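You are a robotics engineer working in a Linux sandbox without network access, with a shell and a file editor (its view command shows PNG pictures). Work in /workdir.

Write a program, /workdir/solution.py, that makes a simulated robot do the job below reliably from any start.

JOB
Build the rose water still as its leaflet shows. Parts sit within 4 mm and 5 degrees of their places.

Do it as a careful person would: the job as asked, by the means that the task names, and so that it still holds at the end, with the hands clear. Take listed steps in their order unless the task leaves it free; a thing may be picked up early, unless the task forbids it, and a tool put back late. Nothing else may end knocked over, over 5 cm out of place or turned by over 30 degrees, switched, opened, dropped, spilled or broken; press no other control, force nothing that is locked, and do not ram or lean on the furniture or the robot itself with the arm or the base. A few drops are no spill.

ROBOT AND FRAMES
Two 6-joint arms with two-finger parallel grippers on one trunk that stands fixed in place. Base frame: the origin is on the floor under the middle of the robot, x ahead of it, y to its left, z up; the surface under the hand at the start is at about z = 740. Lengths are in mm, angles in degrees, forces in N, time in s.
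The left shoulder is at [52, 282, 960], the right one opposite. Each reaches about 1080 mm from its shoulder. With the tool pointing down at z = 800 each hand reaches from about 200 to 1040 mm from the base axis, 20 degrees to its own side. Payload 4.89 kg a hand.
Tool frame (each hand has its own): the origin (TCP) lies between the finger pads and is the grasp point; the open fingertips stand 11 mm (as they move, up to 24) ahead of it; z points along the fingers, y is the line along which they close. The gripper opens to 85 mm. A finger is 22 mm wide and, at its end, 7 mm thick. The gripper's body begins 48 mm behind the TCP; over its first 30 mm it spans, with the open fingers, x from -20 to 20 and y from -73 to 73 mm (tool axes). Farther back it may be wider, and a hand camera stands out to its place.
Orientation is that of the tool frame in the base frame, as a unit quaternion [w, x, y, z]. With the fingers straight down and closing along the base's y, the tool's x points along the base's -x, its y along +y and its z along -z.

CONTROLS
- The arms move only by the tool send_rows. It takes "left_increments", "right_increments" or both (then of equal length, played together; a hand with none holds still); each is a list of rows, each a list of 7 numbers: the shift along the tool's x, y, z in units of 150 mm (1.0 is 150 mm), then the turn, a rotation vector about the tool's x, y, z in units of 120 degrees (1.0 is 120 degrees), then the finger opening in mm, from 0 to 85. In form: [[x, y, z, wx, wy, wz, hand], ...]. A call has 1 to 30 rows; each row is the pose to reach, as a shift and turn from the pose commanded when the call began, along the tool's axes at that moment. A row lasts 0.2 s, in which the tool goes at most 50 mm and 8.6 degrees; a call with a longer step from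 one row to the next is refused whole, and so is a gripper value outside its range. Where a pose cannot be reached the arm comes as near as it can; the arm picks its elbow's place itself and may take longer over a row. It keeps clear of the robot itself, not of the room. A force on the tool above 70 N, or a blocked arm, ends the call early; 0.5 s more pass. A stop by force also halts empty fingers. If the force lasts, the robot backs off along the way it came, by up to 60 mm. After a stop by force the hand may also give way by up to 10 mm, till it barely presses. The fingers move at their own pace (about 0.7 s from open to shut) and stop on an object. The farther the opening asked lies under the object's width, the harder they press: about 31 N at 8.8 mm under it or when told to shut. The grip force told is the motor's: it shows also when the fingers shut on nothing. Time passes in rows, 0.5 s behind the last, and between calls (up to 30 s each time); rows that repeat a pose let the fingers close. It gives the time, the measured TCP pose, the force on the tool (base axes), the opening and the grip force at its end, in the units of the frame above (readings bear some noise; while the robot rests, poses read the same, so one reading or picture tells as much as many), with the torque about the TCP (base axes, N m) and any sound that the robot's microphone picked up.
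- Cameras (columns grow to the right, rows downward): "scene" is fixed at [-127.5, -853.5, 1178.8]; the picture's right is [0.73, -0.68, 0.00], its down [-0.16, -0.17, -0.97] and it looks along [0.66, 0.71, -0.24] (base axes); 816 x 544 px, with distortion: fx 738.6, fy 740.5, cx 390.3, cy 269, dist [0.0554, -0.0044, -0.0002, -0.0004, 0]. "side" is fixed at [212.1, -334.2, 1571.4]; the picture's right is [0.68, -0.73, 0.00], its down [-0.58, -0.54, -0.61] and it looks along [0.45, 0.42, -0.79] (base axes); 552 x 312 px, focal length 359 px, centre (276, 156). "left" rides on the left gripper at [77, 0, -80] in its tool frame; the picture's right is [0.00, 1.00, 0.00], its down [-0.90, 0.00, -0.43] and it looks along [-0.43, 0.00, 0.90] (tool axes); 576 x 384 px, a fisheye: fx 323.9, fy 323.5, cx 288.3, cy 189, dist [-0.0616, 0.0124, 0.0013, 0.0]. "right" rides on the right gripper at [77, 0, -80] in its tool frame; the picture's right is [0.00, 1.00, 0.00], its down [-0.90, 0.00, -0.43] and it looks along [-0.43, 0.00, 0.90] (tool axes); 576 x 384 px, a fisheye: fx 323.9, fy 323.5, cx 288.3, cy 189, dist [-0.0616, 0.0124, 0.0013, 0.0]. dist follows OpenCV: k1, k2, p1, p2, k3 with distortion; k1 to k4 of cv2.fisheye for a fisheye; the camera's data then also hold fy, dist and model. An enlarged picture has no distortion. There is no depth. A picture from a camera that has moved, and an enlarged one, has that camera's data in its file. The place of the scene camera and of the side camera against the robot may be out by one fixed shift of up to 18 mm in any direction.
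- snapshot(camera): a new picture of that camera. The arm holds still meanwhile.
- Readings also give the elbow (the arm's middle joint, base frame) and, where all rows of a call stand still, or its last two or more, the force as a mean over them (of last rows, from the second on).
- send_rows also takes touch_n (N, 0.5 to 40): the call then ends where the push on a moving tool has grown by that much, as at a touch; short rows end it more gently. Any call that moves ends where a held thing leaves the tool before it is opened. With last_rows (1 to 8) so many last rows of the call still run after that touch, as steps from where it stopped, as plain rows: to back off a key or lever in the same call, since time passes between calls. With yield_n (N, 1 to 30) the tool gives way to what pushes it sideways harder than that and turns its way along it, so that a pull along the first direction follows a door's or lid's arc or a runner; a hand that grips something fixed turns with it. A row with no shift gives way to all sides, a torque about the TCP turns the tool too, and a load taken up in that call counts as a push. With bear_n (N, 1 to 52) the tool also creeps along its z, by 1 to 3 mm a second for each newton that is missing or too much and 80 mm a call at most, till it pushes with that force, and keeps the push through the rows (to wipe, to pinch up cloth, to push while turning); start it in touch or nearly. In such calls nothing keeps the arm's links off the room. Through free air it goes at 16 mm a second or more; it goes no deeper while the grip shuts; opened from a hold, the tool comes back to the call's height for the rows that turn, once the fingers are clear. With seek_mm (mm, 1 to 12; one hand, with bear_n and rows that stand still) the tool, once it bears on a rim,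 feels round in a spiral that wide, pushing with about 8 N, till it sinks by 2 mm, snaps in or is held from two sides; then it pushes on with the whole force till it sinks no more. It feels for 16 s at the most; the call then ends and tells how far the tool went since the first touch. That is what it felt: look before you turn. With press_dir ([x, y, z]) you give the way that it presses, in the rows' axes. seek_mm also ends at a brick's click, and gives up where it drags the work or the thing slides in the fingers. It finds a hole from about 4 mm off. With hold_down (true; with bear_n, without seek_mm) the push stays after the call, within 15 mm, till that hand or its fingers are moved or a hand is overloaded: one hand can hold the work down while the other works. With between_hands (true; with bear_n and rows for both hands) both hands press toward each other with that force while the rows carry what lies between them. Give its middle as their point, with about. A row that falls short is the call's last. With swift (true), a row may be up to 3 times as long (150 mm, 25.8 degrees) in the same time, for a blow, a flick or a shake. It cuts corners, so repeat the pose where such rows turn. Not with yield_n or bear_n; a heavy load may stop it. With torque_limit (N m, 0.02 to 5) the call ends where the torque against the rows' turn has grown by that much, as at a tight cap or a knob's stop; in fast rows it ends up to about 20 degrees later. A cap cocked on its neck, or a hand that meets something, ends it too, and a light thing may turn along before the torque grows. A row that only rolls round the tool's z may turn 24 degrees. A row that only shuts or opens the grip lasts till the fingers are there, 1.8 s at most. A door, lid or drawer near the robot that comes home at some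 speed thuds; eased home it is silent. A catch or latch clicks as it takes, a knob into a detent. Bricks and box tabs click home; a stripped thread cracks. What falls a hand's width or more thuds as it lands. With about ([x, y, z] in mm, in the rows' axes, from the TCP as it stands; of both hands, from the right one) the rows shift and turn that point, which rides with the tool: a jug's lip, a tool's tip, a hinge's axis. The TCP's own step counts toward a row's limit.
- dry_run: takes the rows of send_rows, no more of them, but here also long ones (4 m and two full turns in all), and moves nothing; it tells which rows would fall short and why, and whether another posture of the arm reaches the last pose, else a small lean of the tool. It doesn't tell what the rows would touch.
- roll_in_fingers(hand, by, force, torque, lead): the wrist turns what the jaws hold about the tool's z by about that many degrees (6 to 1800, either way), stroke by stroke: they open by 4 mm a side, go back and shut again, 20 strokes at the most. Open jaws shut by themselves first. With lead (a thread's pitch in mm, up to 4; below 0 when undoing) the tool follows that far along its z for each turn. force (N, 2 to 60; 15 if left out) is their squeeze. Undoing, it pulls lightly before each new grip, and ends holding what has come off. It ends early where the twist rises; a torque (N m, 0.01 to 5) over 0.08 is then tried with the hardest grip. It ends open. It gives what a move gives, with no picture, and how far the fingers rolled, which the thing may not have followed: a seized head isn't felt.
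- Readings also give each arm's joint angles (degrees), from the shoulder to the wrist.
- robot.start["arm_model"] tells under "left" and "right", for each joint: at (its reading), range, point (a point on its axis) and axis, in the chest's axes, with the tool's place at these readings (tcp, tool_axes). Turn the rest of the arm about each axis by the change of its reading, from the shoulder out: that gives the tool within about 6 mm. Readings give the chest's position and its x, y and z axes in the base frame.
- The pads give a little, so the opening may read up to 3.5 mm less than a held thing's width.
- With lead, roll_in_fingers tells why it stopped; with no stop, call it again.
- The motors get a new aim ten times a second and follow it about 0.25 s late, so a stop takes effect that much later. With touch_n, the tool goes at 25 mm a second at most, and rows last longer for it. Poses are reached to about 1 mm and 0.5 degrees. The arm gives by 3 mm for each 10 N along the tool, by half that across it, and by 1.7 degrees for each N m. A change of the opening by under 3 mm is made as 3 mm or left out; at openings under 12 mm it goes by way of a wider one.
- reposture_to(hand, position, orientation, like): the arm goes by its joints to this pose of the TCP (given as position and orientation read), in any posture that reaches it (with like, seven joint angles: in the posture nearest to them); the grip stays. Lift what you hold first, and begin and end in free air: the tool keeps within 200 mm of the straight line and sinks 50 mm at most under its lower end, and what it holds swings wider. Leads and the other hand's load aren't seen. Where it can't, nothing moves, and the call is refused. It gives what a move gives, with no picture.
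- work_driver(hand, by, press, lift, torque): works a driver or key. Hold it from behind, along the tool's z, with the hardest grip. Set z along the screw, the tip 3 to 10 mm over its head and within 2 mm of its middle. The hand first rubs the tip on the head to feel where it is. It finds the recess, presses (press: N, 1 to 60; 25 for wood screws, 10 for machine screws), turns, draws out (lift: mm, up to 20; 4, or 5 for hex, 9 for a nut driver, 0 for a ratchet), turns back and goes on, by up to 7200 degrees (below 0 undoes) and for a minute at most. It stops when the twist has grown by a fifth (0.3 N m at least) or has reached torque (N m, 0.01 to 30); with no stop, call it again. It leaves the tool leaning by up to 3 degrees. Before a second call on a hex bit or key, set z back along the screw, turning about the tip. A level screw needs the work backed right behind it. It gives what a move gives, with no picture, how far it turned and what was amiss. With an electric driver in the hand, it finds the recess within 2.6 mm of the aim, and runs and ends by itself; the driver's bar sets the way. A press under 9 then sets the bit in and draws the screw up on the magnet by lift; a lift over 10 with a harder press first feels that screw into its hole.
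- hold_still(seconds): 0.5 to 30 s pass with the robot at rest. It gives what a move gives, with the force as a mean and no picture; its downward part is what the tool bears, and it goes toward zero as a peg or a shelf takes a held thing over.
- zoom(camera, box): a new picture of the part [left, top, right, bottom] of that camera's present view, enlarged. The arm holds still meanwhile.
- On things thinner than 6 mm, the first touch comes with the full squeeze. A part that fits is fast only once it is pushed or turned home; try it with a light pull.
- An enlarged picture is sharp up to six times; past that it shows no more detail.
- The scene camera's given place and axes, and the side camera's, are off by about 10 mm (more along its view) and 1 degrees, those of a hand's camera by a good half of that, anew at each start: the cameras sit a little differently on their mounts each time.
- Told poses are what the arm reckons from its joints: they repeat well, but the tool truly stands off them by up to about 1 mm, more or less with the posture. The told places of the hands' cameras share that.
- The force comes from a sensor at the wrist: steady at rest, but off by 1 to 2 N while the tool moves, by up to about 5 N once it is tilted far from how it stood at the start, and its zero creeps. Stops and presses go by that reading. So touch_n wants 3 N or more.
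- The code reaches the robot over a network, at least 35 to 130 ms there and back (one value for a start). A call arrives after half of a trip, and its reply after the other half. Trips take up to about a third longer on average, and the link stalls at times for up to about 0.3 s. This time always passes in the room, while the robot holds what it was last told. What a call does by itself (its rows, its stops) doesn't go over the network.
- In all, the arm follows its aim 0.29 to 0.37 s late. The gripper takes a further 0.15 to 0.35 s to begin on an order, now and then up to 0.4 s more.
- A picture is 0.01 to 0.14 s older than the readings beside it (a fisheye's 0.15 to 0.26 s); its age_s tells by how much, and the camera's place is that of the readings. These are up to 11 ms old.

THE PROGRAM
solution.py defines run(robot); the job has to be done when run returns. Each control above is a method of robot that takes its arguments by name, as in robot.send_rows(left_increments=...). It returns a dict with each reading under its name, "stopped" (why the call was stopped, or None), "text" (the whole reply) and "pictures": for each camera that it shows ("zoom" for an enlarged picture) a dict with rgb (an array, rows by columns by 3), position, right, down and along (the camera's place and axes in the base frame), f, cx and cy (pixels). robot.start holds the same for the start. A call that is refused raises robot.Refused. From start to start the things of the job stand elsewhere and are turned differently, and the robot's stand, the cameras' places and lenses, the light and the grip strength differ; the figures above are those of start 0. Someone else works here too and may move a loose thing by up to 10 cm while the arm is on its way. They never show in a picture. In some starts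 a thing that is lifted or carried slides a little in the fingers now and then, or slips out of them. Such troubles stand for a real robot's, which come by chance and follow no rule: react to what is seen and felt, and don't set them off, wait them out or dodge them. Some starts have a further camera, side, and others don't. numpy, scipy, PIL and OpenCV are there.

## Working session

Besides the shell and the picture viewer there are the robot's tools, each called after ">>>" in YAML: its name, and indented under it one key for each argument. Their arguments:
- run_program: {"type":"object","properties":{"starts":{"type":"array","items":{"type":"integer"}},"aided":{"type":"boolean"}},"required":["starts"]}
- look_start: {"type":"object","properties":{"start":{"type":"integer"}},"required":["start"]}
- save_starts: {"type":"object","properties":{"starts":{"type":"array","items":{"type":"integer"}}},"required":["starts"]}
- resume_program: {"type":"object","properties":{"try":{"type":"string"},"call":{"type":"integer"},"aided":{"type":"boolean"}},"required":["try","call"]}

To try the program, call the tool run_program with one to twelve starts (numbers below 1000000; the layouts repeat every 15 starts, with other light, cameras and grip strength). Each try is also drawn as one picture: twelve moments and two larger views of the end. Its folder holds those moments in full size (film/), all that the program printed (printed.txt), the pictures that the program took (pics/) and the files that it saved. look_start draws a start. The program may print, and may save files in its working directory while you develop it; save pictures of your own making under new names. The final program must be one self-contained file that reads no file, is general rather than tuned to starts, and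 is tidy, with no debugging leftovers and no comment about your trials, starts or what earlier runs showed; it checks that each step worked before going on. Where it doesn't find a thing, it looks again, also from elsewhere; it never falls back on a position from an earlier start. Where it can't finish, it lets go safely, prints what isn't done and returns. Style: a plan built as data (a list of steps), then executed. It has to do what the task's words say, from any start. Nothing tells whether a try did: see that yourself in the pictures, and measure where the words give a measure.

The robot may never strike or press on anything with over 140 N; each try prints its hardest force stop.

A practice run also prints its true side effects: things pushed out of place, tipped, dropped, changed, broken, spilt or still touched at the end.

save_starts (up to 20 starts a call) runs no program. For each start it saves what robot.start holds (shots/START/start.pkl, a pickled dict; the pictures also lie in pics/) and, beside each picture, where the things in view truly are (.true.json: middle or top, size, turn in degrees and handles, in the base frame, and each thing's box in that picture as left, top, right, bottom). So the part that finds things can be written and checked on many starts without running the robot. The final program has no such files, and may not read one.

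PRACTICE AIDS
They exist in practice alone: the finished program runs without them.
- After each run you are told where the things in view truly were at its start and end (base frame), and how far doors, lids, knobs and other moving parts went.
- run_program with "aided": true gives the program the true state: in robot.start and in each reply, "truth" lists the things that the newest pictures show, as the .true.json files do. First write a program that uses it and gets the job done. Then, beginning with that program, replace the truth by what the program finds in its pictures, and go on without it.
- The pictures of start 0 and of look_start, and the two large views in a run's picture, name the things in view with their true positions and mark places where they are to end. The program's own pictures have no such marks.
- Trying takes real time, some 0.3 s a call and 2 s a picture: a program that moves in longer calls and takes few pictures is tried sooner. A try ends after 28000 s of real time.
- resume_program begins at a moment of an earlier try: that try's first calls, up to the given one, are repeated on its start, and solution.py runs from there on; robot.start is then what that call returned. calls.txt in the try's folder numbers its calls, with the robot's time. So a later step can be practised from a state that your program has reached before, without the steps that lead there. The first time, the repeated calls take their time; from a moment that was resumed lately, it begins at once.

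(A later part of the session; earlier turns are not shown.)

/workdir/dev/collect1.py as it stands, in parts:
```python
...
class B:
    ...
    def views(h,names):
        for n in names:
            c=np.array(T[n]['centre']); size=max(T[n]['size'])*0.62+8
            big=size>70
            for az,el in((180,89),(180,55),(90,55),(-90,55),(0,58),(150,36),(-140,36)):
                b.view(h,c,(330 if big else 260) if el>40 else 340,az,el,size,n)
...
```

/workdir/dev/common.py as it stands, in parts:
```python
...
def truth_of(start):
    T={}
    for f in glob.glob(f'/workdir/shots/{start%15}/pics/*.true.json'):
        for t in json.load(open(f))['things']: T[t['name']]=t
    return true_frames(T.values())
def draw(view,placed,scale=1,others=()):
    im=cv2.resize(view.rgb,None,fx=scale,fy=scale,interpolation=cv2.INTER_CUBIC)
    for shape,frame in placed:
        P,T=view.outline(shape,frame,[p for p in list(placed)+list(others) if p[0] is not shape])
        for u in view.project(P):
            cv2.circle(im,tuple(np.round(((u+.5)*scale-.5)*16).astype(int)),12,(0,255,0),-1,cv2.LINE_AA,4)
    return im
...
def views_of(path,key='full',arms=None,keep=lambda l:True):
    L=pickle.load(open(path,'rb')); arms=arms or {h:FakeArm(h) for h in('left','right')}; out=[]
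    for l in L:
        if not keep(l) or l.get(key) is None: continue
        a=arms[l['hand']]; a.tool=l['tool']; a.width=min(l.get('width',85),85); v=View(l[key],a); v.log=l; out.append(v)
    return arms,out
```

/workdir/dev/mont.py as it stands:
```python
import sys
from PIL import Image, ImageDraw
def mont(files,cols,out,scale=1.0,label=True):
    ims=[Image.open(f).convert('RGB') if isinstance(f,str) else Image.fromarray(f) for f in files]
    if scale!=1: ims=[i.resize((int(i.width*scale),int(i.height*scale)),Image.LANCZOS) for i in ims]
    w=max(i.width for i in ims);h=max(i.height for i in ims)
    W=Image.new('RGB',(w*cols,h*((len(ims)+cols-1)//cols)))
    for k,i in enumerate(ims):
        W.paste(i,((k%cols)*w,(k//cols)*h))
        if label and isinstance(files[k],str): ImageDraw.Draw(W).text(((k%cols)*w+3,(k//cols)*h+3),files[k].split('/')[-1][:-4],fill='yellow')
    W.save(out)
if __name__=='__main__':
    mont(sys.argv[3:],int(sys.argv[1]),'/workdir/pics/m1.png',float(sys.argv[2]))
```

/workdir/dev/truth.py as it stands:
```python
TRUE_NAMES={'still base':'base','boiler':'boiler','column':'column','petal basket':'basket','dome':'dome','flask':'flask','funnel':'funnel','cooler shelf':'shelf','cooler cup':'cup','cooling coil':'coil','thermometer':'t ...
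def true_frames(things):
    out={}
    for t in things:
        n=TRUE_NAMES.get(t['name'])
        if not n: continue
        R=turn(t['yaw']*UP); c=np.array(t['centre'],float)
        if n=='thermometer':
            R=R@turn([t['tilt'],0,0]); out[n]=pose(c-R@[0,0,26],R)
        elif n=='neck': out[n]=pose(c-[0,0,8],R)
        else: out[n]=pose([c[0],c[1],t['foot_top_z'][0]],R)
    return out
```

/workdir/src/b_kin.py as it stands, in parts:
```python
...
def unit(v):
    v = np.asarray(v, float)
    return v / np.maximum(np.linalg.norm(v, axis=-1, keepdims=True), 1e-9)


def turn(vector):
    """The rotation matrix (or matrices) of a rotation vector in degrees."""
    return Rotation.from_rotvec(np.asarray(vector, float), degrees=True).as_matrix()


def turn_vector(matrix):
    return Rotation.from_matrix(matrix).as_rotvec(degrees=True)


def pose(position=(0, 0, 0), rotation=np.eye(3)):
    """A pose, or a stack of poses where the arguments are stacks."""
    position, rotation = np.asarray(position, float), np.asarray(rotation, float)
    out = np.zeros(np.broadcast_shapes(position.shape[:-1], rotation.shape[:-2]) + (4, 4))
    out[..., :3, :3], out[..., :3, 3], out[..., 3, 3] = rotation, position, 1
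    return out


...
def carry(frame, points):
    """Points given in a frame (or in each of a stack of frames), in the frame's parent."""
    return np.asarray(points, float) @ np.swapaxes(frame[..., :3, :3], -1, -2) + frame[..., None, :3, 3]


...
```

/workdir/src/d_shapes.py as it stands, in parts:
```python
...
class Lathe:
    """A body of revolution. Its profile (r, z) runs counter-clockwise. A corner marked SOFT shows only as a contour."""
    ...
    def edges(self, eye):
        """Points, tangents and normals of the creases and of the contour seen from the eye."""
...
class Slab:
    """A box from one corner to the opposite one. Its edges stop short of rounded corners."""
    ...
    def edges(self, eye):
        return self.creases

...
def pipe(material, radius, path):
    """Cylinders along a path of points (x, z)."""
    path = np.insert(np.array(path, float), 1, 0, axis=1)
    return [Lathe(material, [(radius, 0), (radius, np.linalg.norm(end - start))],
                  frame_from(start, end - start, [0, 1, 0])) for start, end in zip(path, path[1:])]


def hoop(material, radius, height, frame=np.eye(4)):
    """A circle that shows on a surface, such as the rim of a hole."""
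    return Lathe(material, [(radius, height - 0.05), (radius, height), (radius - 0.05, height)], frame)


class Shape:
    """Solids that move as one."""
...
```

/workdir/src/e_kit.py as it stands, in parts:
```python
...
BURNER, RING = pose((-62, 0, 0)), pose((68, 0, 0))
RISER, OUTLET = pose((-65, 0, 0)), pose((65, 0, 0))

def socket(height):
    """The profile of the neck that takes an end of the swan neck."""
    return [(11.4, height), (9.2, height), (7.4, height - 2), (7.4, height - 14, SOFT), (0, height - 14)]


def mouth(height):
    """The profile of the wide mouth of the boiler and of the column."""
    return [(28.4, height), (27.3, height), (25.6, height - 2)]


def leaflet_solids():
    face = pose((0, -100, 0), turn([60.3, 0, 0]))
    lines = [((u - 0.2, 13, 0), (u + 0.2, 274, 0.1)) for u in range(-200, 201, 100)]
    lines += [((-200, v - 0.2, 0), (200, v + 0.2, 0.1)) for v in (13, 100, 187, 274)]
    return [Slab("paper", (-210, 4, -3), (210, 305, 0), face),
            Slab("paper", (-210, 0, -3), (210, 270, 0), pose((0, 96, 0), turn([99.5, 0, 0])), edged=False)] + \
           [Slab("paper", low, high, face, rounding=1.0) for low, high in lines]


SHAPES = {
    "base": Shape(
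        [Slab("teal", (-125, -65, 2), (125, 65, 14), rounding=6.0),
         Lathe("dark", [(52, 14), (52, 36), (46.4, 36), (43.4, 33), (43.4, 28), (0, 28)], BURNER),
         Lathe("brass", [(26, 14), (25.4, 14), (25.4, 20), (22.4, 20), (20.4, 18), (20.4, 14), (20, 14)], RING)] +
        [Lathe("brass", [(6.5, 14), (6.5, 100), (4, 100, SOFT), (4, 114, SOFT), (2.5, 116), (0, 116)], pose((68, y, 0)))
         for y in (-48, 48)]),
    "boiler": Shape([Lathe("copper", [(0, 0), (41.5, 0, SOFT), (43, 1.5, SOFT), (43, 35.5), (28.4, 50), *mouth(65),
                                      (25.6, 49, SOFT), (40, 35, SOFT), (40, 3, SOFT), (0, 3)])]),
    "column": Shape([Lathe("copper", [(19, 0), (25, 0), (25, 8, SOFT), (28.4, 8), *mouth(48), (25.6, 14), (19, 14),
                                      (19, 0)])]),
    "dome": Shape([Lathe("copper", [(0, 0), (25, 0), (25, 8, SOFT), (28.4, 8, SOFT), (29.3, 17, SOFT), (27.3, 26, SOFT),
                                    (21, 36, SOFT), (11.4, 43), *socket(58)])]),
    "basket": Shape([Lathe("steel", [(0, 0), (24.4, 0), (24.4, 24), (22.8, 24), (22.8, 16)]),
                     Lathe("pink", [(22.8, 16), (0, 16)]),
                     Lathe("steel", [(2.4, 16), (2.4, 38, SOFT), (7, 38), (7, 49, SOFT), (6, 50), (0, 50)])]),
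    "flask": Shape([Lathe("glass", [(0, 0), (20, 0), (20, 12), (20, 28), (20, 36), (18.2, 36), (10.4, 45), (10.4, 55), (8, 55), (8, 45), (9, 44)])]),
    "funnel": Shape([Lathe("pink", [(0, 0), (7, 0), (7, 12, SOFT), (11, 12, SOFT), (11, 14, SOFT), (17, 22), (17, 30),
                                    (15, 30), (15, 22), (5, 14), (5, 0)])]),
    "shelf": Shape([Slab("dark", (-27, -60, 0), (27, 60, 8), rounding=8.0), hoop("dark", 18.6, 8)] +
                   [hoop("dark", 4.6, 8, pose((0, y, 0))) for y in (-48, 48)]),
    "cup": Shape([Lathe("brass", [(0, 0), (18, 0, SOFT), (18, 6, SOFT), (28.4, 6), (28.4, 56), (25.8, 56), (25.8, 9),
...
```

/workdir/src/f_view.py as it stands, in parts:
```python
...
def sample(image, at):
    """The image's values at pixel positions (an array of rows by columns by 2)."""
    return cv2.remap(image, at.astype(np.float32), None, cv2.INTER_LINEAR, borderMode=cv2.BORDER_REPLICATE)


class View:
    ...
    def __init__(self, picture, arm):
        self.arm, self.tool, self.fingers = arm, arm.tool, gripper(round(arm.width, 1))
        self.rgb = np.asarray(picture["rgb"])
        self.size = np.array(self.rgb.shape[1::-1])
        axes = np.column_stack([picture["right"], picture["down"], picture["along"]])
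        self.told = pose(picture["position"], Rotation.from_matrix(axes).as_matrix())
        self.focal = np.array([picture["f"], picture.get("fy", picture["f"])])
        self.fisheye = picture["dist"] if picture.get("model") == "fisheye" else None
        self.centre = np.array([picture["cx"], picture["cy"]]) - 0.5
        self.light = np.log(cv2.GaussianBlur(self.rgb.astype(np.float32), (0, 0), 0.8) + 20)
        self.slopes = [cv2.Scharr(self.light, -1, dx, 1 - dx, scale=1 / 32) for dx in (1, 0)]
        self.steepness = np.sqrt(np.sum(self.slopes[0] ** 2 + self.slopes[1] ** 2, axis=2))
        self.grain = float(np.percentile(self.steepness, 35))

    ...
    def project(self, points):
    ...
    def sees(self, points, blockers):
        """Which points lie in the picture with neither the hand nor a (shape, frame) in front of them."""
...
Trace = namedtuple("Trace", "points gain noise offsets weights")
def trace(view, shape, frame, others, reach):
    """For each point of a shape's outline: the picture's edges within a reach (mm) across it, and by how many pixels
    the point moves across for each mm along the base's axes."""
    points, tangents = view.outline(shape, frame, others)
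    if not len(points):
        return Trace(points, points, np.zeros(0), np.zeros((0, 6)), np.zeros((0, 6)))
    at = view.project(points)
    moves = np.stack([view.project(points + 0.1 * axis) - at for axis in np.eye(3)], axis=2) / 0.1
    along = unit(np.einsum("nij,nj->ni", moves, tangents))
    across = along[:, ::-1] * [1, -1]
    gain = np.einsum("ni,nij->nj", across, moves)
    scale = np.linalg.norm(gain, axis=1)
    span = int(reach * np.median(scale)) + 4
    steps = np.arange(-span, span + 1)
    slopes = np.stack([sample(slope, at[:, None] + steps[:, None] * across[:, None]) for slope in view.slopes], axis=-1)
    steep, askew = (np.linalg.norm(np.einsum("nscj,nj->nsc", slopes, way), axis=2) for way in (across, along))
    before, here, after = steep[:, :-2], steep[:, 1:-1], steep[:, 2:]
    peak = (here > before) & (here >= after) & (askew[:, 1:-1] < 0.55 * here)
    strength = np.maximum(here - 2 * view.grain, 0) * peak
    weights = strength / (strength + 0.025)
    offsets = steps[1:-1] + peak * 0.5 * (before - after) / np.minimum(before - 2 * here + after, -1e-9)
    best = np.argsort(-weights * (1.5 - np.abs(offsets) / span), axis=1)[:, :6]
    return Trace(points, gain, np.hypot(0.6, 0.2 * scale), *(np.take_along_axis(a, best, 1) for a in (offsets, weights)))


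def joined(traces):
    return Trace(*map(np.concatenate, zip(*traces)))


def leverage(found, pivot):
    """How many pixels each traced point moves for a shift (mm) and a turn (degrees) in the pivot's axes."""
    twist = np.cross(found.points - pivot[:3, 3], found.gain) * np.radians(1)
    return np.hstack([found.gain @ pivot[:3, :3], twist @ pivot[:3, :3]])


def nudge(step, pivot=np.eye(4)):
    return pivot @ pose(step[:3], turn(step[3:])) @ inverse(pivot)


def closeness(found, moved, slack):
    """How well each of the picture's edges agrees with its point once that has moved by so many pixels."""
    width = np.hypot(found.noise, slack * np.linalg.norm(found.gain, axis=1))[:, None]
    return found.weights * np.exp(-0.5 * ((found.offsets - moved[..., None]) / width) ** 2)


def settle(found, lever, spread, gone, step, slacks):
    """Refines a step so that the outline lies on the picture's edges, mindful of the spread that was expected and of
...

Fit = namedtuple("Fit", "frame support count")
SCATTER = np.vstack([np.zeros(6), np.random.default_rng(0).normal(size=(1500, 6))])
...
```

View /workdir/pics/m1.png

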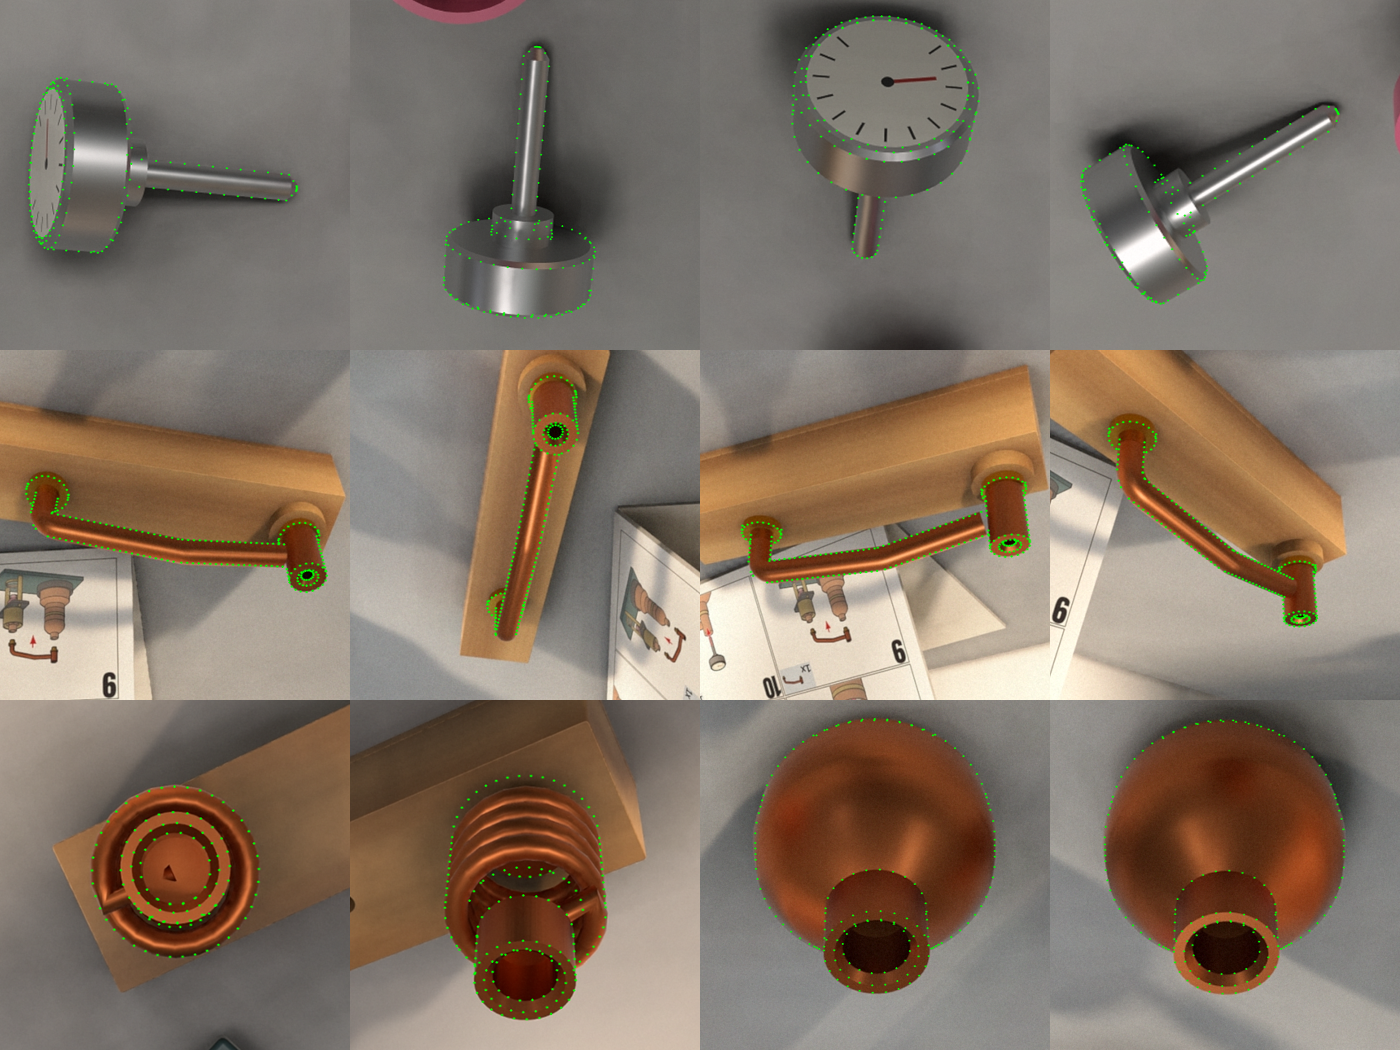

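```bash
cd /workdir && python3 - <<'E'
s=open('/workdir/src/e_kit.py').read()
a=s.index('def socket'); 
new='''def socket(height):
    """The profile of a neck that takes an end of the swan neck."""
    return [(11.4, height), (9.1, height), (7.3, height - 2), (7.3, height - 15, SOFT), (0, height - 15)]


def mouth(height):
    """The profile of the wide mouth of the boiler and of the column."""
    return [(28.4, height), (27.5, height, SOFT), (25.8, height - 2)]


def foot(radius, height=0):
    return [(radius - 1, height, SOFT), (radius, height + 1, SOFT)]


def leaflet_solids():
    face = pose((0, -100, 0), turn([60.3, 0, 0]))
    lines = [((u - 0.2, 13, 0), (u + 0.2, 274, 0.1)) for u in range(-200, 201, 100)]
    lines += [((-200, v - 0.2, 0), (200, v + 0.2, 0.1)) for v in (13, 100, 187, 274)]
    return [Slab("paper", (-210, 4, -3), (210, 305, 0), face),
            Slab("paper", (-210, 0, -3), (210, 270, 0), pose((0, 96, 0), turn([99.5, 0, 0])), edged=False),
            *[Slab("paper", low, high, face, rounding=1.0) for low, high in lines]]


SHAPES = {
    "base": Shape([
        Slab("teal", (-125, -65, 2), (125, 65, 14), rounding=3.0),
        Lathe("dark", [(52, 14), (52, 36), (46.3, 36), (43.4, 33), (43.4, 28.3), (0, 28.3)], BURNER),
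        Lathe("brass", [(26, 14), (25.2, 14), (25.3, 20), (22.4, 20), (20.6, 18), (20.6, 14), (20, 14)], RING),
        *[Lathe("brass", [(6.5, 14), (6.5, 100), (4, 100, SOFT), (4, 114, SOFT), (2.5, 116), (0, 116)], pose((68, y, 0)))
          for y in (-48, 48)]]),
    "boiler": Shape([Lathe("copper", [(0, 0), (41.5, 0, SOFT), (42.8, 1.5, SOFT), (42.8, 35.8), (28.4, 50), *mouth(65),
                                      (25.8, 50, SOFT), (40, 36, SOFT), (40, 3, SOFT), (0, 3)])]),
    "column": Shape([Lathe("copper", [(19.5, 0), *foot(25.2), (25.2, 8, SOFT), (28.4, 8), *mouth(48), (25.8, 14),
                                      (19.5, 14), (19.5, 0)])]),
    "dome": Shape([Lathe("copper", [(0, 0), *foot(25.2), (25.2, 8, SOFT), (28.4, 8, SOFT), (29.1, 17, SOFT),
                                    (28.3, 26, SOFT), (24.5, 31.5, SOFT), (19, 38, SOFT), (11.4, 43), *socket(58)])]),
    "basket": Shape([Lathe("steel", [(0, 0), *foot(24.6), (24.6, 24), (22.8, 24), (22.8, 16)]),
                     Lathe("pink", [(22.8, 16), (0, 16)]),
                     Lathe("steel", [(2.4, 16), (2.4, 37, SOFT), (7, 37, SOFT), (7, 49, SOFT), (6, 50), (0, 50)])]),
    "flask": Shape([Lathe("glass", [(0, 0), (20, 0, SOFT), (20, 12.5), (20, 28.3), (19.9, 36), (18.1, 36),
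                                    (10.5, 45, SOFT), (10.4, 55), (8, 55), (8, 45)])]),
    "funnel": Shape([Lathe("pink", [(4.3, 0), *foot(7.1), (7.1, 12, SOFT), (11, 12, SOFT), (11.2, 14, SOFT), (17, 22),
                                    (17, 30), (14.8, 30), (14.8, 22), (4.3, 13.5, SOFT), (4.3, 0)])]),
    "shelf": Shape([Slab("dark", (-27, -60, 0), (27, 60, 8), rounding=8.0), hoop("dark", 18.6, 8),
                    *[hoop("dark", 4.6, 8, pose((0, y, 0))) for y in (-48, 48)]]),
    "cup": Shape([Lathe("brass", [(0, 0), *foot(18), (18, 6, SOFT), *foot(28.4, 6), (28.4, 56), (25.7, 56),
                                  (25.7, 10, SOFT), (0, 10)])]),
    "coil": Shape([Lathe("copper", [(0, 0), (3.5, 0, SOFT), (3.5, 20, SOFT), (13, 20, SOFT), (13, 23)]),
                   Lathe("copper", [(19.5, 27), (19.5, 60)]), Lathe("copper", [(19, 61), (14, 61)]),
                   Lathe("copper", [(0, 67), (11.4, 67), *socket(84)])]),
    "neck": Shape([
        Lathe("copper", [(0, -11), (6.8, -11, SOFT), (6.8, 0)], RISER),
        Lathe("brass", [(6.8, 0), (10.4, 0), (10.4, 5), (9, 5)], RISER),
        Lathe("copper", [(9, 5), (9, 35), (5, 35), (3, 33), (3, 10, SOFT), (0, 10)], RISER),
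        Lathe("copper", [(0, -19), (6.8, -19, SOFT), (6.8, -8)], OUTLET),
        Lathe("brass", [(6.8, -8), (10.4, -8), (10.4, -3), (5.5, -3)], OUTLET),
        *pipe("copper", 5.6, [(-56, 19.7), (-1.5, 28.3), (62, 22), (65, 17), (65, -3)])]),
    "thermometer": Shape([Lathe("steel", [(0, 0), (1, 0, SOFT), (2.5, 2, SOFT), (2.5, 36, SOFT), (6, 36), (6, 40, SOFT),
                                          (15, 40, SOFT), (16, 41), (16, 51), (15, 52, SOFT), (14, 52), (0, 52)])], 2.0),
    "neck block": Shape([Slab("wood", (-100, -22, 0), (100, 22, 42), rounding=2.0),
                         Lathe("wood", [(15, 42), (15, 50), (0, 50)], pose((-80, 0, 0)))]),
    "coil block": Shape([Slab("wood", (-55, -22, 0), (55, 22, 42), rounding=2.0)]),
    "shelf rest": Shape([Slab("wood", (-22, -50, 0), (22, 50, 12), edged=False)]),
    "leaflet": Shape(leaflet_solids(), 8.0),
}
'''
open('/workdir/src/e_kit.py','w').write(s[:a]+new)
s=open('/workdir/src/f_view.py').read()
a=s.index('Fit = namedtuple')
s=s[:a]+'''def align(measure, spread, sway, search=True):
    """Finds the step, of about the given spread, that lays outlines on the pictures' edges. measure(step, reach) gives
    the trace and its leverage; sway is how far the outlines may be off (mm). Also tells how well the edges support them."""
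    spread = np.maximum(spread, 1e-3)
    gone = np.zeros(len(spread))
    for share in (1, 0.3, 0):
        found, lever = measure(gone, 1 + 2.2 * share * sway)
        if len(lever) < 12:
            return 0 * gone, 0.0, len(lever)
        step, slack = 0 * gone, 0.2 * share * sway
        if search and share:
            few = np.linspace(0, len(lever) - 1, min(len(lever), 160)).astype(int)
            tries = SCATTER[:int(share * 4 * 6 ** min(np.sum(spread > 0.7), 3.3))] * spread * share
            scores = closeness(Trace(*(part[few] for part in found)), tries @ lever[few].T, slack).max(axis=2).mean(axis=1)
            step = tries[np.argmax(scores - 0.004 * np.sum(((gone + tries) / spread) ** 2, axis=1))]
        step = settle(found, lever, spread, gone, step, [slack, slack / 2])
        gone = gone + step
    return gone, closeness(found, lever @ step, 0.1).max(axis=1).mean(), len(lever)


Fit = namedtuple("Fit", "frame support count")
SCATTER = np.vstack([np.zeros(6), np.random.default_rng(0).normal(size=(1500, 6))])


def fit(shape, frame, views, others, spread, pivot=None):
    """Lays a shape on the edges in the views. It may move by about the spread: three shifts and three turns in the
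    axes of the pivot, which are the base's through the shape's middle unless given."""
    pivot = pose(carry(frame, [shape.middle])[0]) if pivot is None else pivot

    def measure(step, reach):
        found = joined([trace(view, shape, nudge(step, pivot) @ frame, others, reach) for view in views])
        return found, leverage(found, nudge(step, pivot) @ pivot)

    step, support, count = align(measure, spread, np.hypot(max(spread[:3]), np.radians(max(spread[3:])) * shape.radius))
    return Fit(nudge(step, pivot) @ frame, support, count)


def calibrate_on_pads(arm, views):
    """Finds where the camera sits on the hand from where it shows the finger pads."""
    def measure(step, reach):
        arm.mount = nudge(step)
        traces = [trace(view, view.fingers, view.tool, [], reach) for view in views]
        return joined(traces), np.vstack([-leverage(found, view.frame) for found, view in zip(traces, views)])

    arm.mount = nudge(align(measure, (5, 5, 5, 0.1, 0.1, 0.1), 5)[0])


def calibrate_on_things(arms, views, placed):
    """Refines the cameras' mounts and the frames of (shape, frame) things on the table together, and gives by how much
    the table is higher than was thought."""
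    mounts = [arm.mount for arm in arms]
    first = 6 * len(arms) + 1

    def moved(step):
        for i, (arm, mount) in enumerate(zip(arms, mounts)):
            arm.mount = mount @ nudge(step[6 * i:6 * i + 6])
        return [(shape, nudge([x, y, step[first - 1], 0, 0, yaw], pose(frame[:3, 3])) @ frame)
                for (shape, frame), (x, y, yaw) in zip(placed, step[first:].reshape(-1, 3))]

    def measure(step, reach):
        now, traces, levers = moved(step), [], []
        for view in views:
            for i, (shape, frame) in enumerate(now + [(view.fingers, view.tool)]):
                found = trace(view, shape, frame, now[:i] + now[i + 1:], reach)
                lever, camera = np.zeros((len(found.points), len(step))), 6 * arms.index(view.arm)
                lever[:, camera:camera + 6] = -leverage(found, view.frame)
                if i < len(now):
                    own = leverage(found, pose(frame[:3, 3]))
                    lever[:, first - 1], lever[:, first + 3 * i:first + 3 * i + 3] = own[:, 2], own[:, [0, 1, 5]]
                traces.append(found)
                levers.append(lever)
        return joined(traces), np.vstack(levers)

    step = align(measure, [3, 3, 3, 1, 1, 1] * len(arms) + [2] + [4, 4, 3] * len(placed), 5, search=False)[0]
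    return moved(step), step[first - 1]
'''
open('/workdir/src/f_view.py','w').write(s)
E
cat > dev/t4.py <<'E'
exec(open('dev/common.py').read())
out={}
for s in (15,16,21,22,24,25):
    arms,V=views_of(f'runs/009_start{s}/log.pkl')
    T=truth_of(s); t0=time.time()
    if 'neck' in T: T['neck block']=T['neck']@pose((15,0,-50))
    for h,a in arms.items(): calibrate_on_pads(a,[v for v in V if v.arm is a])
    m=lambda a:np.r_[a.mount[:3,3],turn_vector(a.mount[:3,:3])]
    print(s,'pads',*[m(a) for a in arms.values()],round(time.time()-t0,1))
    N=[n for n in T if n not in('leaflet','shelf rest')]
    P=[(SHAPES[n],T[n]) for n in N]
    for it in range(2):
        P,dz=calibrate_on_things(list(arms.values()),[v for v in V],P)
        E=np.array([f[:3,3]-T[n][:3,3] for n,(sh,f) in zip(N,P)])
        print('  all',*[m(a) for a in arms.values()],'err',E.mean(0),E.std(0),round(time.time()-t0,1))
    out[s]=({h:a.mount for h,a in arms.items()},{n:f for n,(sh,f) in zip(N,P)})
pickle.dump(out,open('dev/cal.pkl','wb'))
E
python3 dev/t4.py
```

```text
15 pads [-2.53  2.7  -5.47  0.01 -0.03 -0.12] [-1.31 -5.01  3.3   0.02  0.    0.03] 0.3
  all [-2.76  2.31 -5.2  -0.23 -0.01 -0.45] [-1.43 -4.64  3.38  0.3   0.08  0.02] err [ 0.04  0.48 -2.14] [0.38 0.59 0.  ] 3.7
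  all [-2.76  2.3  -5.19 -0.23 -0.01 -0.45] [-1.43 -4.64  3.38  0.3   0.08  0.02] err [ 0.02  0.51 -2.15] [0.33 0.62 0.  ] 7.2
16 pads [ 2.7  -0.53 -0.7   0.02  0.02  0.01] [-0.33 -9.37 -3.9   0.03  0.03  0.07] 0.2
  all [ 2.34 -0.17 -1.05  0.14  0.21 -0.04] [-0.24 -7.93 -4.37  0.79  0.01  0.11] err [ 0.41 -0.01 -0.75] [0.34 0.34 0.  ] 3.5
  all [ 2.35 -0.17 -1.06  0.14  0.21 -0.04] [-0.24 -7.93 -4.37  0.79  0.01  0.11] err [ 0.42 -0.01 -0.75] [0.35 0.34 0.  ] 6.8
21 pads [-0.49  1.91  0.64  0.02  0.03  0.04] [-1.65 -2.56  0.9   0.01 -0.   -0.03] 0.2
  all [-0.88  2.52  0.11  0.29  0.25  0.02] [-1.89 -3.17  1.58 -0.31  0.06 -0.2 ] err [ 0.09  0.41 -1.39] [0.35 0.32 0.  ] 3.4
  all [-0.88  2.53  0.13  0.29  0.26  0.02] [-1.89 -3.19  1.6  -0.31  0.06 -0.2 ] err [ 0.11  0.47 -1.43] [0.37 0.4  0.  ] 6.7
22 pads [-5.35 -0.82 -9.25  0.01 -0.01 -0.01] [-0.77 -4.63 -2.57  0.01 -0.08 -0.12] 0.2
  all [-5.38 -0.75 -9.45  0.02  0.   -0.05] [-0.09 -5.03 -2.37 -0.17 -0.54 -0.39] err [ 1.03 -0.58 -0.75] [0.72 0.54 0.  ] 3.0
  all [-5.38 -0.75 -9.45  0.02  0.   -0.05] [-0.08 -5.03 -2.37 -0.17 -0.54 -0.39] err [ 1.04 -0.57 -0.77] [0.74 0.53 0.  ] 5.7
24 pads [-1.73  0.06  2.06  0.   -0.06 -0.09] [ 4.28 -1.22  3.72  0.01  0.07 -0.01] 0.2
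  all [-2.61  1.46  0.73  0.57 -0.13 -1.04] [ 3.21 -1.4   4.01 -0.02  0.6  -0.11] err [-0.07  0.35 -0.59] [0.38 0.47 0.  ] 3.3
  all [-2.62  1.47  0.73  0.57 -0.12 -1.04] [ 3.2  -1.4   4.01 -0.02  0.61 -0.12] err [-0.05  0.37 -0.6 ] [0.38 0.5  0.  ] 6.5
25 pads [ 0.98 -0.12  4.99  0.01 -0.01  0.1 ] [-5.53  3.16  8.48  0.01 -0.08 -0.15] 0.2
  all [ 1.9  -0.18  4.92 -0.12 -0.36  0.4 ] [-5.06  2.61  8.69 -0.38 -0.42 -0.34] err [ 0.41 -0.72 -0.76] [0.54 0.53 0.  ] 3.2
  all [ 1.91 -0.17  4.92 -0.12 -0.36  0.4 ] [-5.06  2.61  8.69 -0.38 -0.42 -0.34] err [ 0.42 -0.73 -0.76] [0.58 0.53 0.  ] 6.2
```

```bash
cd /workdir && python3 - <<'E'
s=open('/workdir/src/f_view.py').read()
s=s.replace('''        self.light = np.log(cv2.GaussianBlur(self.rgb.astype(np.float32), (0, 0), 0.8) + 20)
        self.slopes = [cv2.Scharr(self.light, -1, dx, 1 - dx, scale=1 / 32) for dx in (1, 0)]
''','''        self.light = cv2.GaussianBlur(self.rgb.astype(np.float32), (0, 0), 0.8)
        level = cv2.GaussianBlur(self.light.mean(axis=2), (0, 0), 8)[..., None] + 30
        self.slopes = [cv2.Scharr(self.light, -1, dx, 1 - dx, scale=1 / 32) / level for dx in (1, 0)]
''')
s=s.replace("strength + 0.025","strength + 0.018")
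open('/workdir/src/f_view.py','w').write(s)
E
python3 dev/t4.py | awk 'NR%3!=2'
cat > dev/t5.py <<'E'
exec(open('dev/common.py').read())
C=pickle.load(open('dev/cal.pkl','rb')); ims=[]
for s in (15,22):
    arms,V=views_of(f'runs/009_start{s}/log.pkl')
    for h in arms: arms[h].mount=C[s][0][h]
    P=[(SHAPES[n],f) for n,f in C[s][1].items()]
    for v in V[5],V[7],V[8]:
        im=draw(v,P+[(v.fingers,v.tool)],2 if v.fisheye is not None else 1)
        ims.append(im[200:768,100:668] if v.fisheye is not None else im[:568,:568])
mont(ims,3,'pics/m1.png',0.8)
E
rm -f pics/m1.png; python3 dev/t5.py
```

```text
15 pads [-2.54  2.63 -5.64  0.   -0.02 -0.13] [-1.31 -5.08  3.14  0.02  0.    0.03] 0.2
  all [-2.77  2.19 -5.31 -0.26 -0.01 -0.45] [-1.45 -4.73  3.22  0.27  0.09  0.03] err [ 0.02  0.45 -1.78] [0.36 0.52 0.  ] 6.7
16 pads [ 2.71 -0.57 -0.87  0.02  0.02  0.01] [-0.33 -9.45 -4.1   0.03  0.02  0.07] 0.2
  all [ 2.35 -0.24 -1.18  0.12  0.21 -0.04] [-0.24 -8.05 -4.48  0.76  0.02  0.12] err [ 0.45 -0.02 -0.39] [0.39 0.34 0.  ] 6.5
21 pads [-0.49  1.84  0.43  0.01  0.03  0.04] [-1.65 -2.61  0.74  0.01  0.   -0.03] 0.2
  all [-0.88  2.44  0.14  0.26  0.25  0.02] [-1.87 -3.27  1.48 -0.34  0.06 -0.2 ] err [ 0.04  0.37 -1.01] [0.34 0.32 0.  ] 6.8
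22 pads [-5.35 -0.89 -9.44  0.01 -0.01 -0.02] [-0.77 -4.72 -2.77  0.01 -0.08 -0.13] 0.2
  all [-5.37 -0.84 -9.58 -0.01 -0.   -0.05] [-0.1  -5.19 -2.46 -0.21 -0.53 -0.39] err [ 0.9  -0.63 -0.31] [0.46 0.38 0.  ] 5.8
24 pads [-1.76  0.01  1.95  0.   -0.05 -0.09] [ 4.28 -1.28  3.56  0.01  0.07 -0.  ] 0.2
  all [-2.61  1.37  0.69  0.55 -0.13 -1.04] [ 3.19 -1.49  3.91 -0.04  0.62 -0.11] err [-0.1  0.3 -0.3] [0.35 0.47 0.  ] 6.6
25 pads [ 1.02 -0.18  4.83  0.01 -0.02  0.11] [-5.54  3.11  8.33  0.   -0.08 -0.15] 0.2
  all [ 1.9  -0.22  4.86 -0.14 -0.35  0.4 ] [-5.1   2.56  8.56 -0.4  -0.4  -0.34] err [ 0.31 -0.75 -0.35] [0.52 0.52 0.  ] 6.5
```

View /workdir/pics/m1.png

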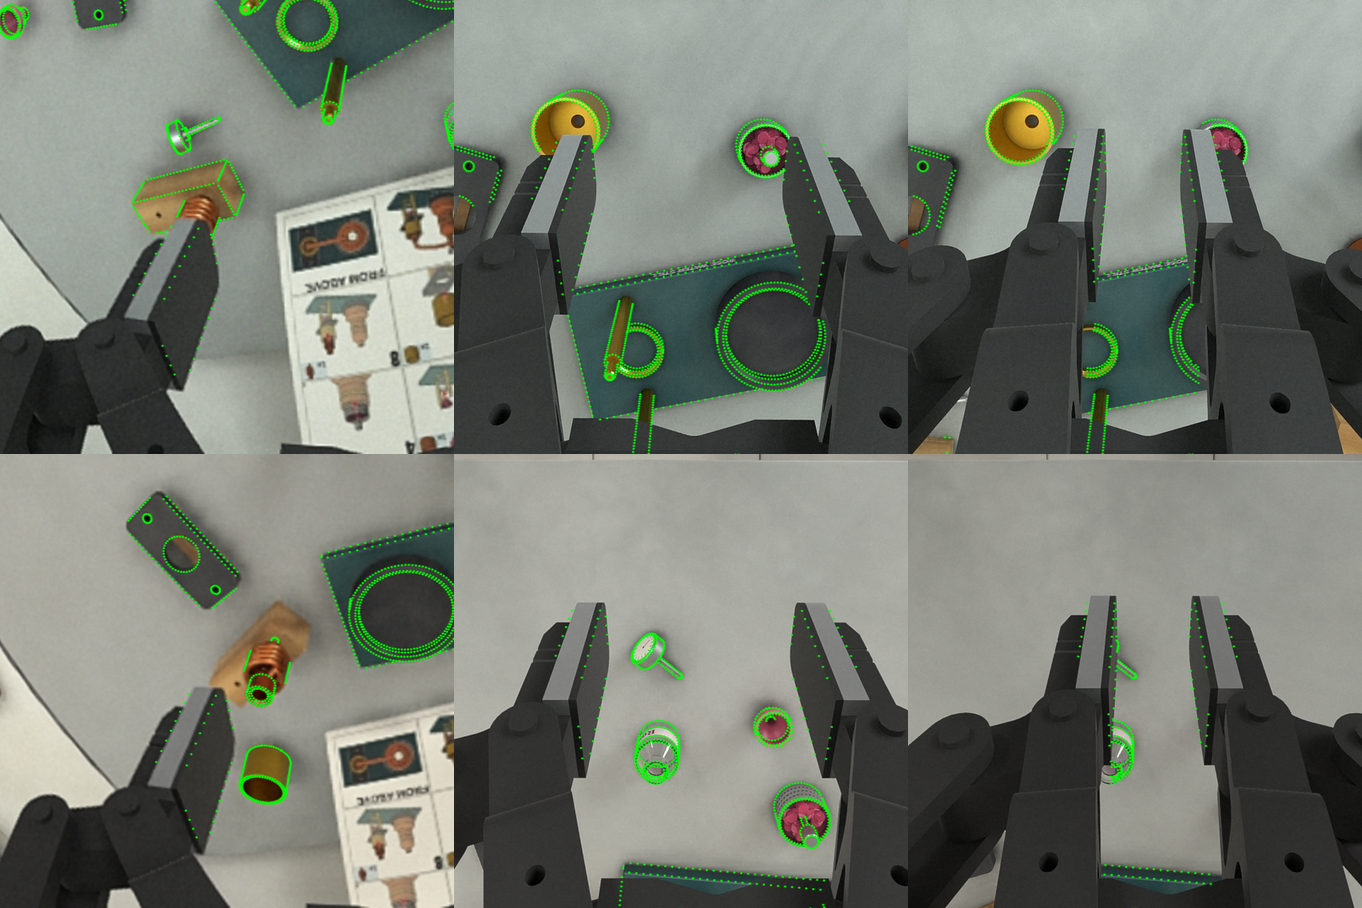

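```bash
cd /workdir && cat > dev/t6.py <<'E'
exec(open('dev/common.py').read())
C=pickle.load(open('dev/cal.pkl','rb'))
import collections
D=collections.defaultdict(list)
for s in C:
    arms,V=views_of(f'runs/009_start{s}/log.pkl',keep=lambda l:not l.get('pads'))
    for h in arms: arms[h].mount=C[s][0][h]
    P={n:(SHAPES[n],f) for n,f in C[s][1].items()}
    G=[]
    for v in V:
        L=np.log(v.light+8)
        g=np.stack(np.meshgrid(np.arange(350,1000,15),np.arange(-450,500,15),[740]),-1).reshape(-1,3); g=g[v.sees(g,P.values())]
        tab=sample(L,v.project(g)[None])[0]; grey=np.median(tab,0); G.append(np.exp(grey))
        D['table'].append(tab-grey)
        for n,(sh,f) in P.items():
            p=carry(f,sh.points+0.5*sh.normals); face=np.sum(sh.normals@f[:3,:3].T*unit(v.eye-p),1)>0.3
            ok=face.copy(); ok[face]=v.sees(p[face],P.values())
            if ok.any():
                c=sample(L,v.project(p[ok])[None])[0]-grey
                for m in set(sh.materials[ok]): D[MATERIALS[m]+('' if MATERIALS[m] not in('dark','pink') else n)].append(c[sh.materials[ok]==m])
    print(s,np.array(G).round()[[0,1,3,5,7,8,10,12]].astype(int).tolist(), 'grain',np.round([v.grain for v in V[::4]],4)*1000)
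im=np.full((700,1400,3),255,np.uint8)
cols={'copper':(255,90,0),'brass':(170,170,0),'wood':(0,0,255),'pinkfunnel':(255,0,255),'pinkbasket':(120,0,120),'teal':(0,170,170),'darkshelf':(0,0,0),'darkbase':(60,60,60),'table':(0,200,0)}
for k,c in D.items():
    c=np.vstack(c); a,b,l=c[:,0]-c[:,1],c[:,2]-c[:,1],c.mean(1)
    hue=np.degrees(np.arctan2(b,a))%360; sat=np.hypot(a,b)
    print('%-11s'%k,len(c),'hue',np.percentile(hue,[5,25,50,75,95]).round(),'sat',np.percentile(sat,[5,25,50,75,95,99]),'lum',np.percentile(l,[1,5,25,50,75,95]))
    if k in cols:
        for i in np.random.permutation(len(c))[:2500]:
            cv2.circle(im,(int(250+a[i]*300),int(200-b[i]*300)),1,cols[k],-1); cv2.circle(im,(int(750+sat[i]*350),int(150-l[i]*250)),1,cols[k],-1)
mont([im],1,'pics/m1.png',0.8)
E
rm -f pics/m1.png; python3 dev/t6.py
```

```text
15 [[177, 185, 178], [155, 161, 153], [171, 178, 170], [164, 171, 164], [173, 176, 168], [170, 173, 165], [176, 178, 169], [164, 166, 158]] grain [ 7.5 10.3  5.1  6.3]
16 [[143, 147, 142], [145, 149, 143], [144, 148, 142], [135, 139, 133], [150, 156, 151], [150, 156, 148], [136, 142, 136], [132, 137, 131]] grain [5.  5.3 6.2 8.4]
21 [[151, 153, 149], [145, 146, 141], [152, 154, 149], [130, 132, 128], [147, 153, 148], [131, 135, 131], [150, 155, 150], [133, 137, 133]] grain [4.6 5.6 5.2 6. ]
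22 [[173, 173, 165], [162, 162, 153], [176, 176, 167], [172, 171, 163], [220, 218, 201], [197, 195, 179], [219, 216, 199], [190, 188, 173]] grain [5.9 6.9 4.9 5.5]
24 [[151, 148, 141], [126, 123, 116], [144, 142, 134], [129, 126, 120], [164, 168, 165], [155, 157, 154], [156, 160, 156], [165, 169, 164]] grain [7.9 9.7 4.3 5.9]
25 [[184, 173, 161], [185, 174, 162], [180, 169, 158], [183, 172, 160], [161, 158, 151], [162, 158, 151], [178, 174, 165], [165, 162, 154]] grain [ 9.1 10.7  5.2  5.9]
table       113249 hue [ 29. 106. 183. 282. 336.] sat [0.   0.   0.01 0.01 0.04 0.18] lum [-0.69 -0.3  -0.07 -0.    0.04  0.13]
brass       63968 hue [252. 282. 285. 290. 299.] sat [0.22 0.44 0.75 1.04 1.75 1.96] lum [-1.9  -1.73 -1.2  -0.87 -0.69 -0.32]
teal        151348 hue [166. 171. 174. 176. 211.] sat [0.06 0.16 0.23 0.29 0.35 0.39] lum [-1.23 -1.05 -0.84 -0.71 -0.58 -0.34]
copper      130809 hue [311. 317. 320. 326. 336.] sat [0.26 0.56 0.77 0.88 1.33 1.51] lum [-2.18 -1.92 -1.1  -0.89 -0.68 -0.3 ]
pinkbasket  7062 hue [15. 17. 19. 20. 20.] sat [0.3  0.61 0.75 0.85 0.94 0.97] lum [-1.22 -1.02 -0.78 -0.66 -0.55 -0.38]
steel       28487 hue [ 11.  21. 115. 294. 337.] sat [0.   0.01 0.02 0.05 0.52 0.81] lum [-1.12 -0.83 -0.48 -0.28 -0.06  0.26]
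darkshelf   53120 hue [ 24.  58.  75.  97. 333.] sat [0.01 0.02 0.03 0.04 0.16 0.35] lum [-1.35 -1.16 -0.91 -0.81 -0.7  -0.44]
wood        110693 hue [303. 306. 307. 309. 315.] sat [0.18 0.38 0.43 0.46 0.5  0.6 ] lum [-0.99 -0.82 -0.6  -0.47 -0.34 -0.16]
darkbase    73792 hue [ 53.  71.  82.  99. 165.] sat [0.02 0.03 0.04 0.05 0.13 0.23] lum [-1.78 -1.61 -1.16 -0.98 -0.87 -0.72]
glass       17278 hue [  3.  15. 249. 337. 357.] sat [0.01 0.02 0.03 0.06 0.11 0.16] lum [-0.57 -0.46 -0.31 -0.21 -0.13  0.04]
pinkfunnel  9259 hue [15. 17. 18. 19. 20.] sat [0.26 0.44 0.62 0.74 0.85 0.9 ] lum [-1.13 -0.95 -0.7  -0.52 -0.35 -0.13]
```

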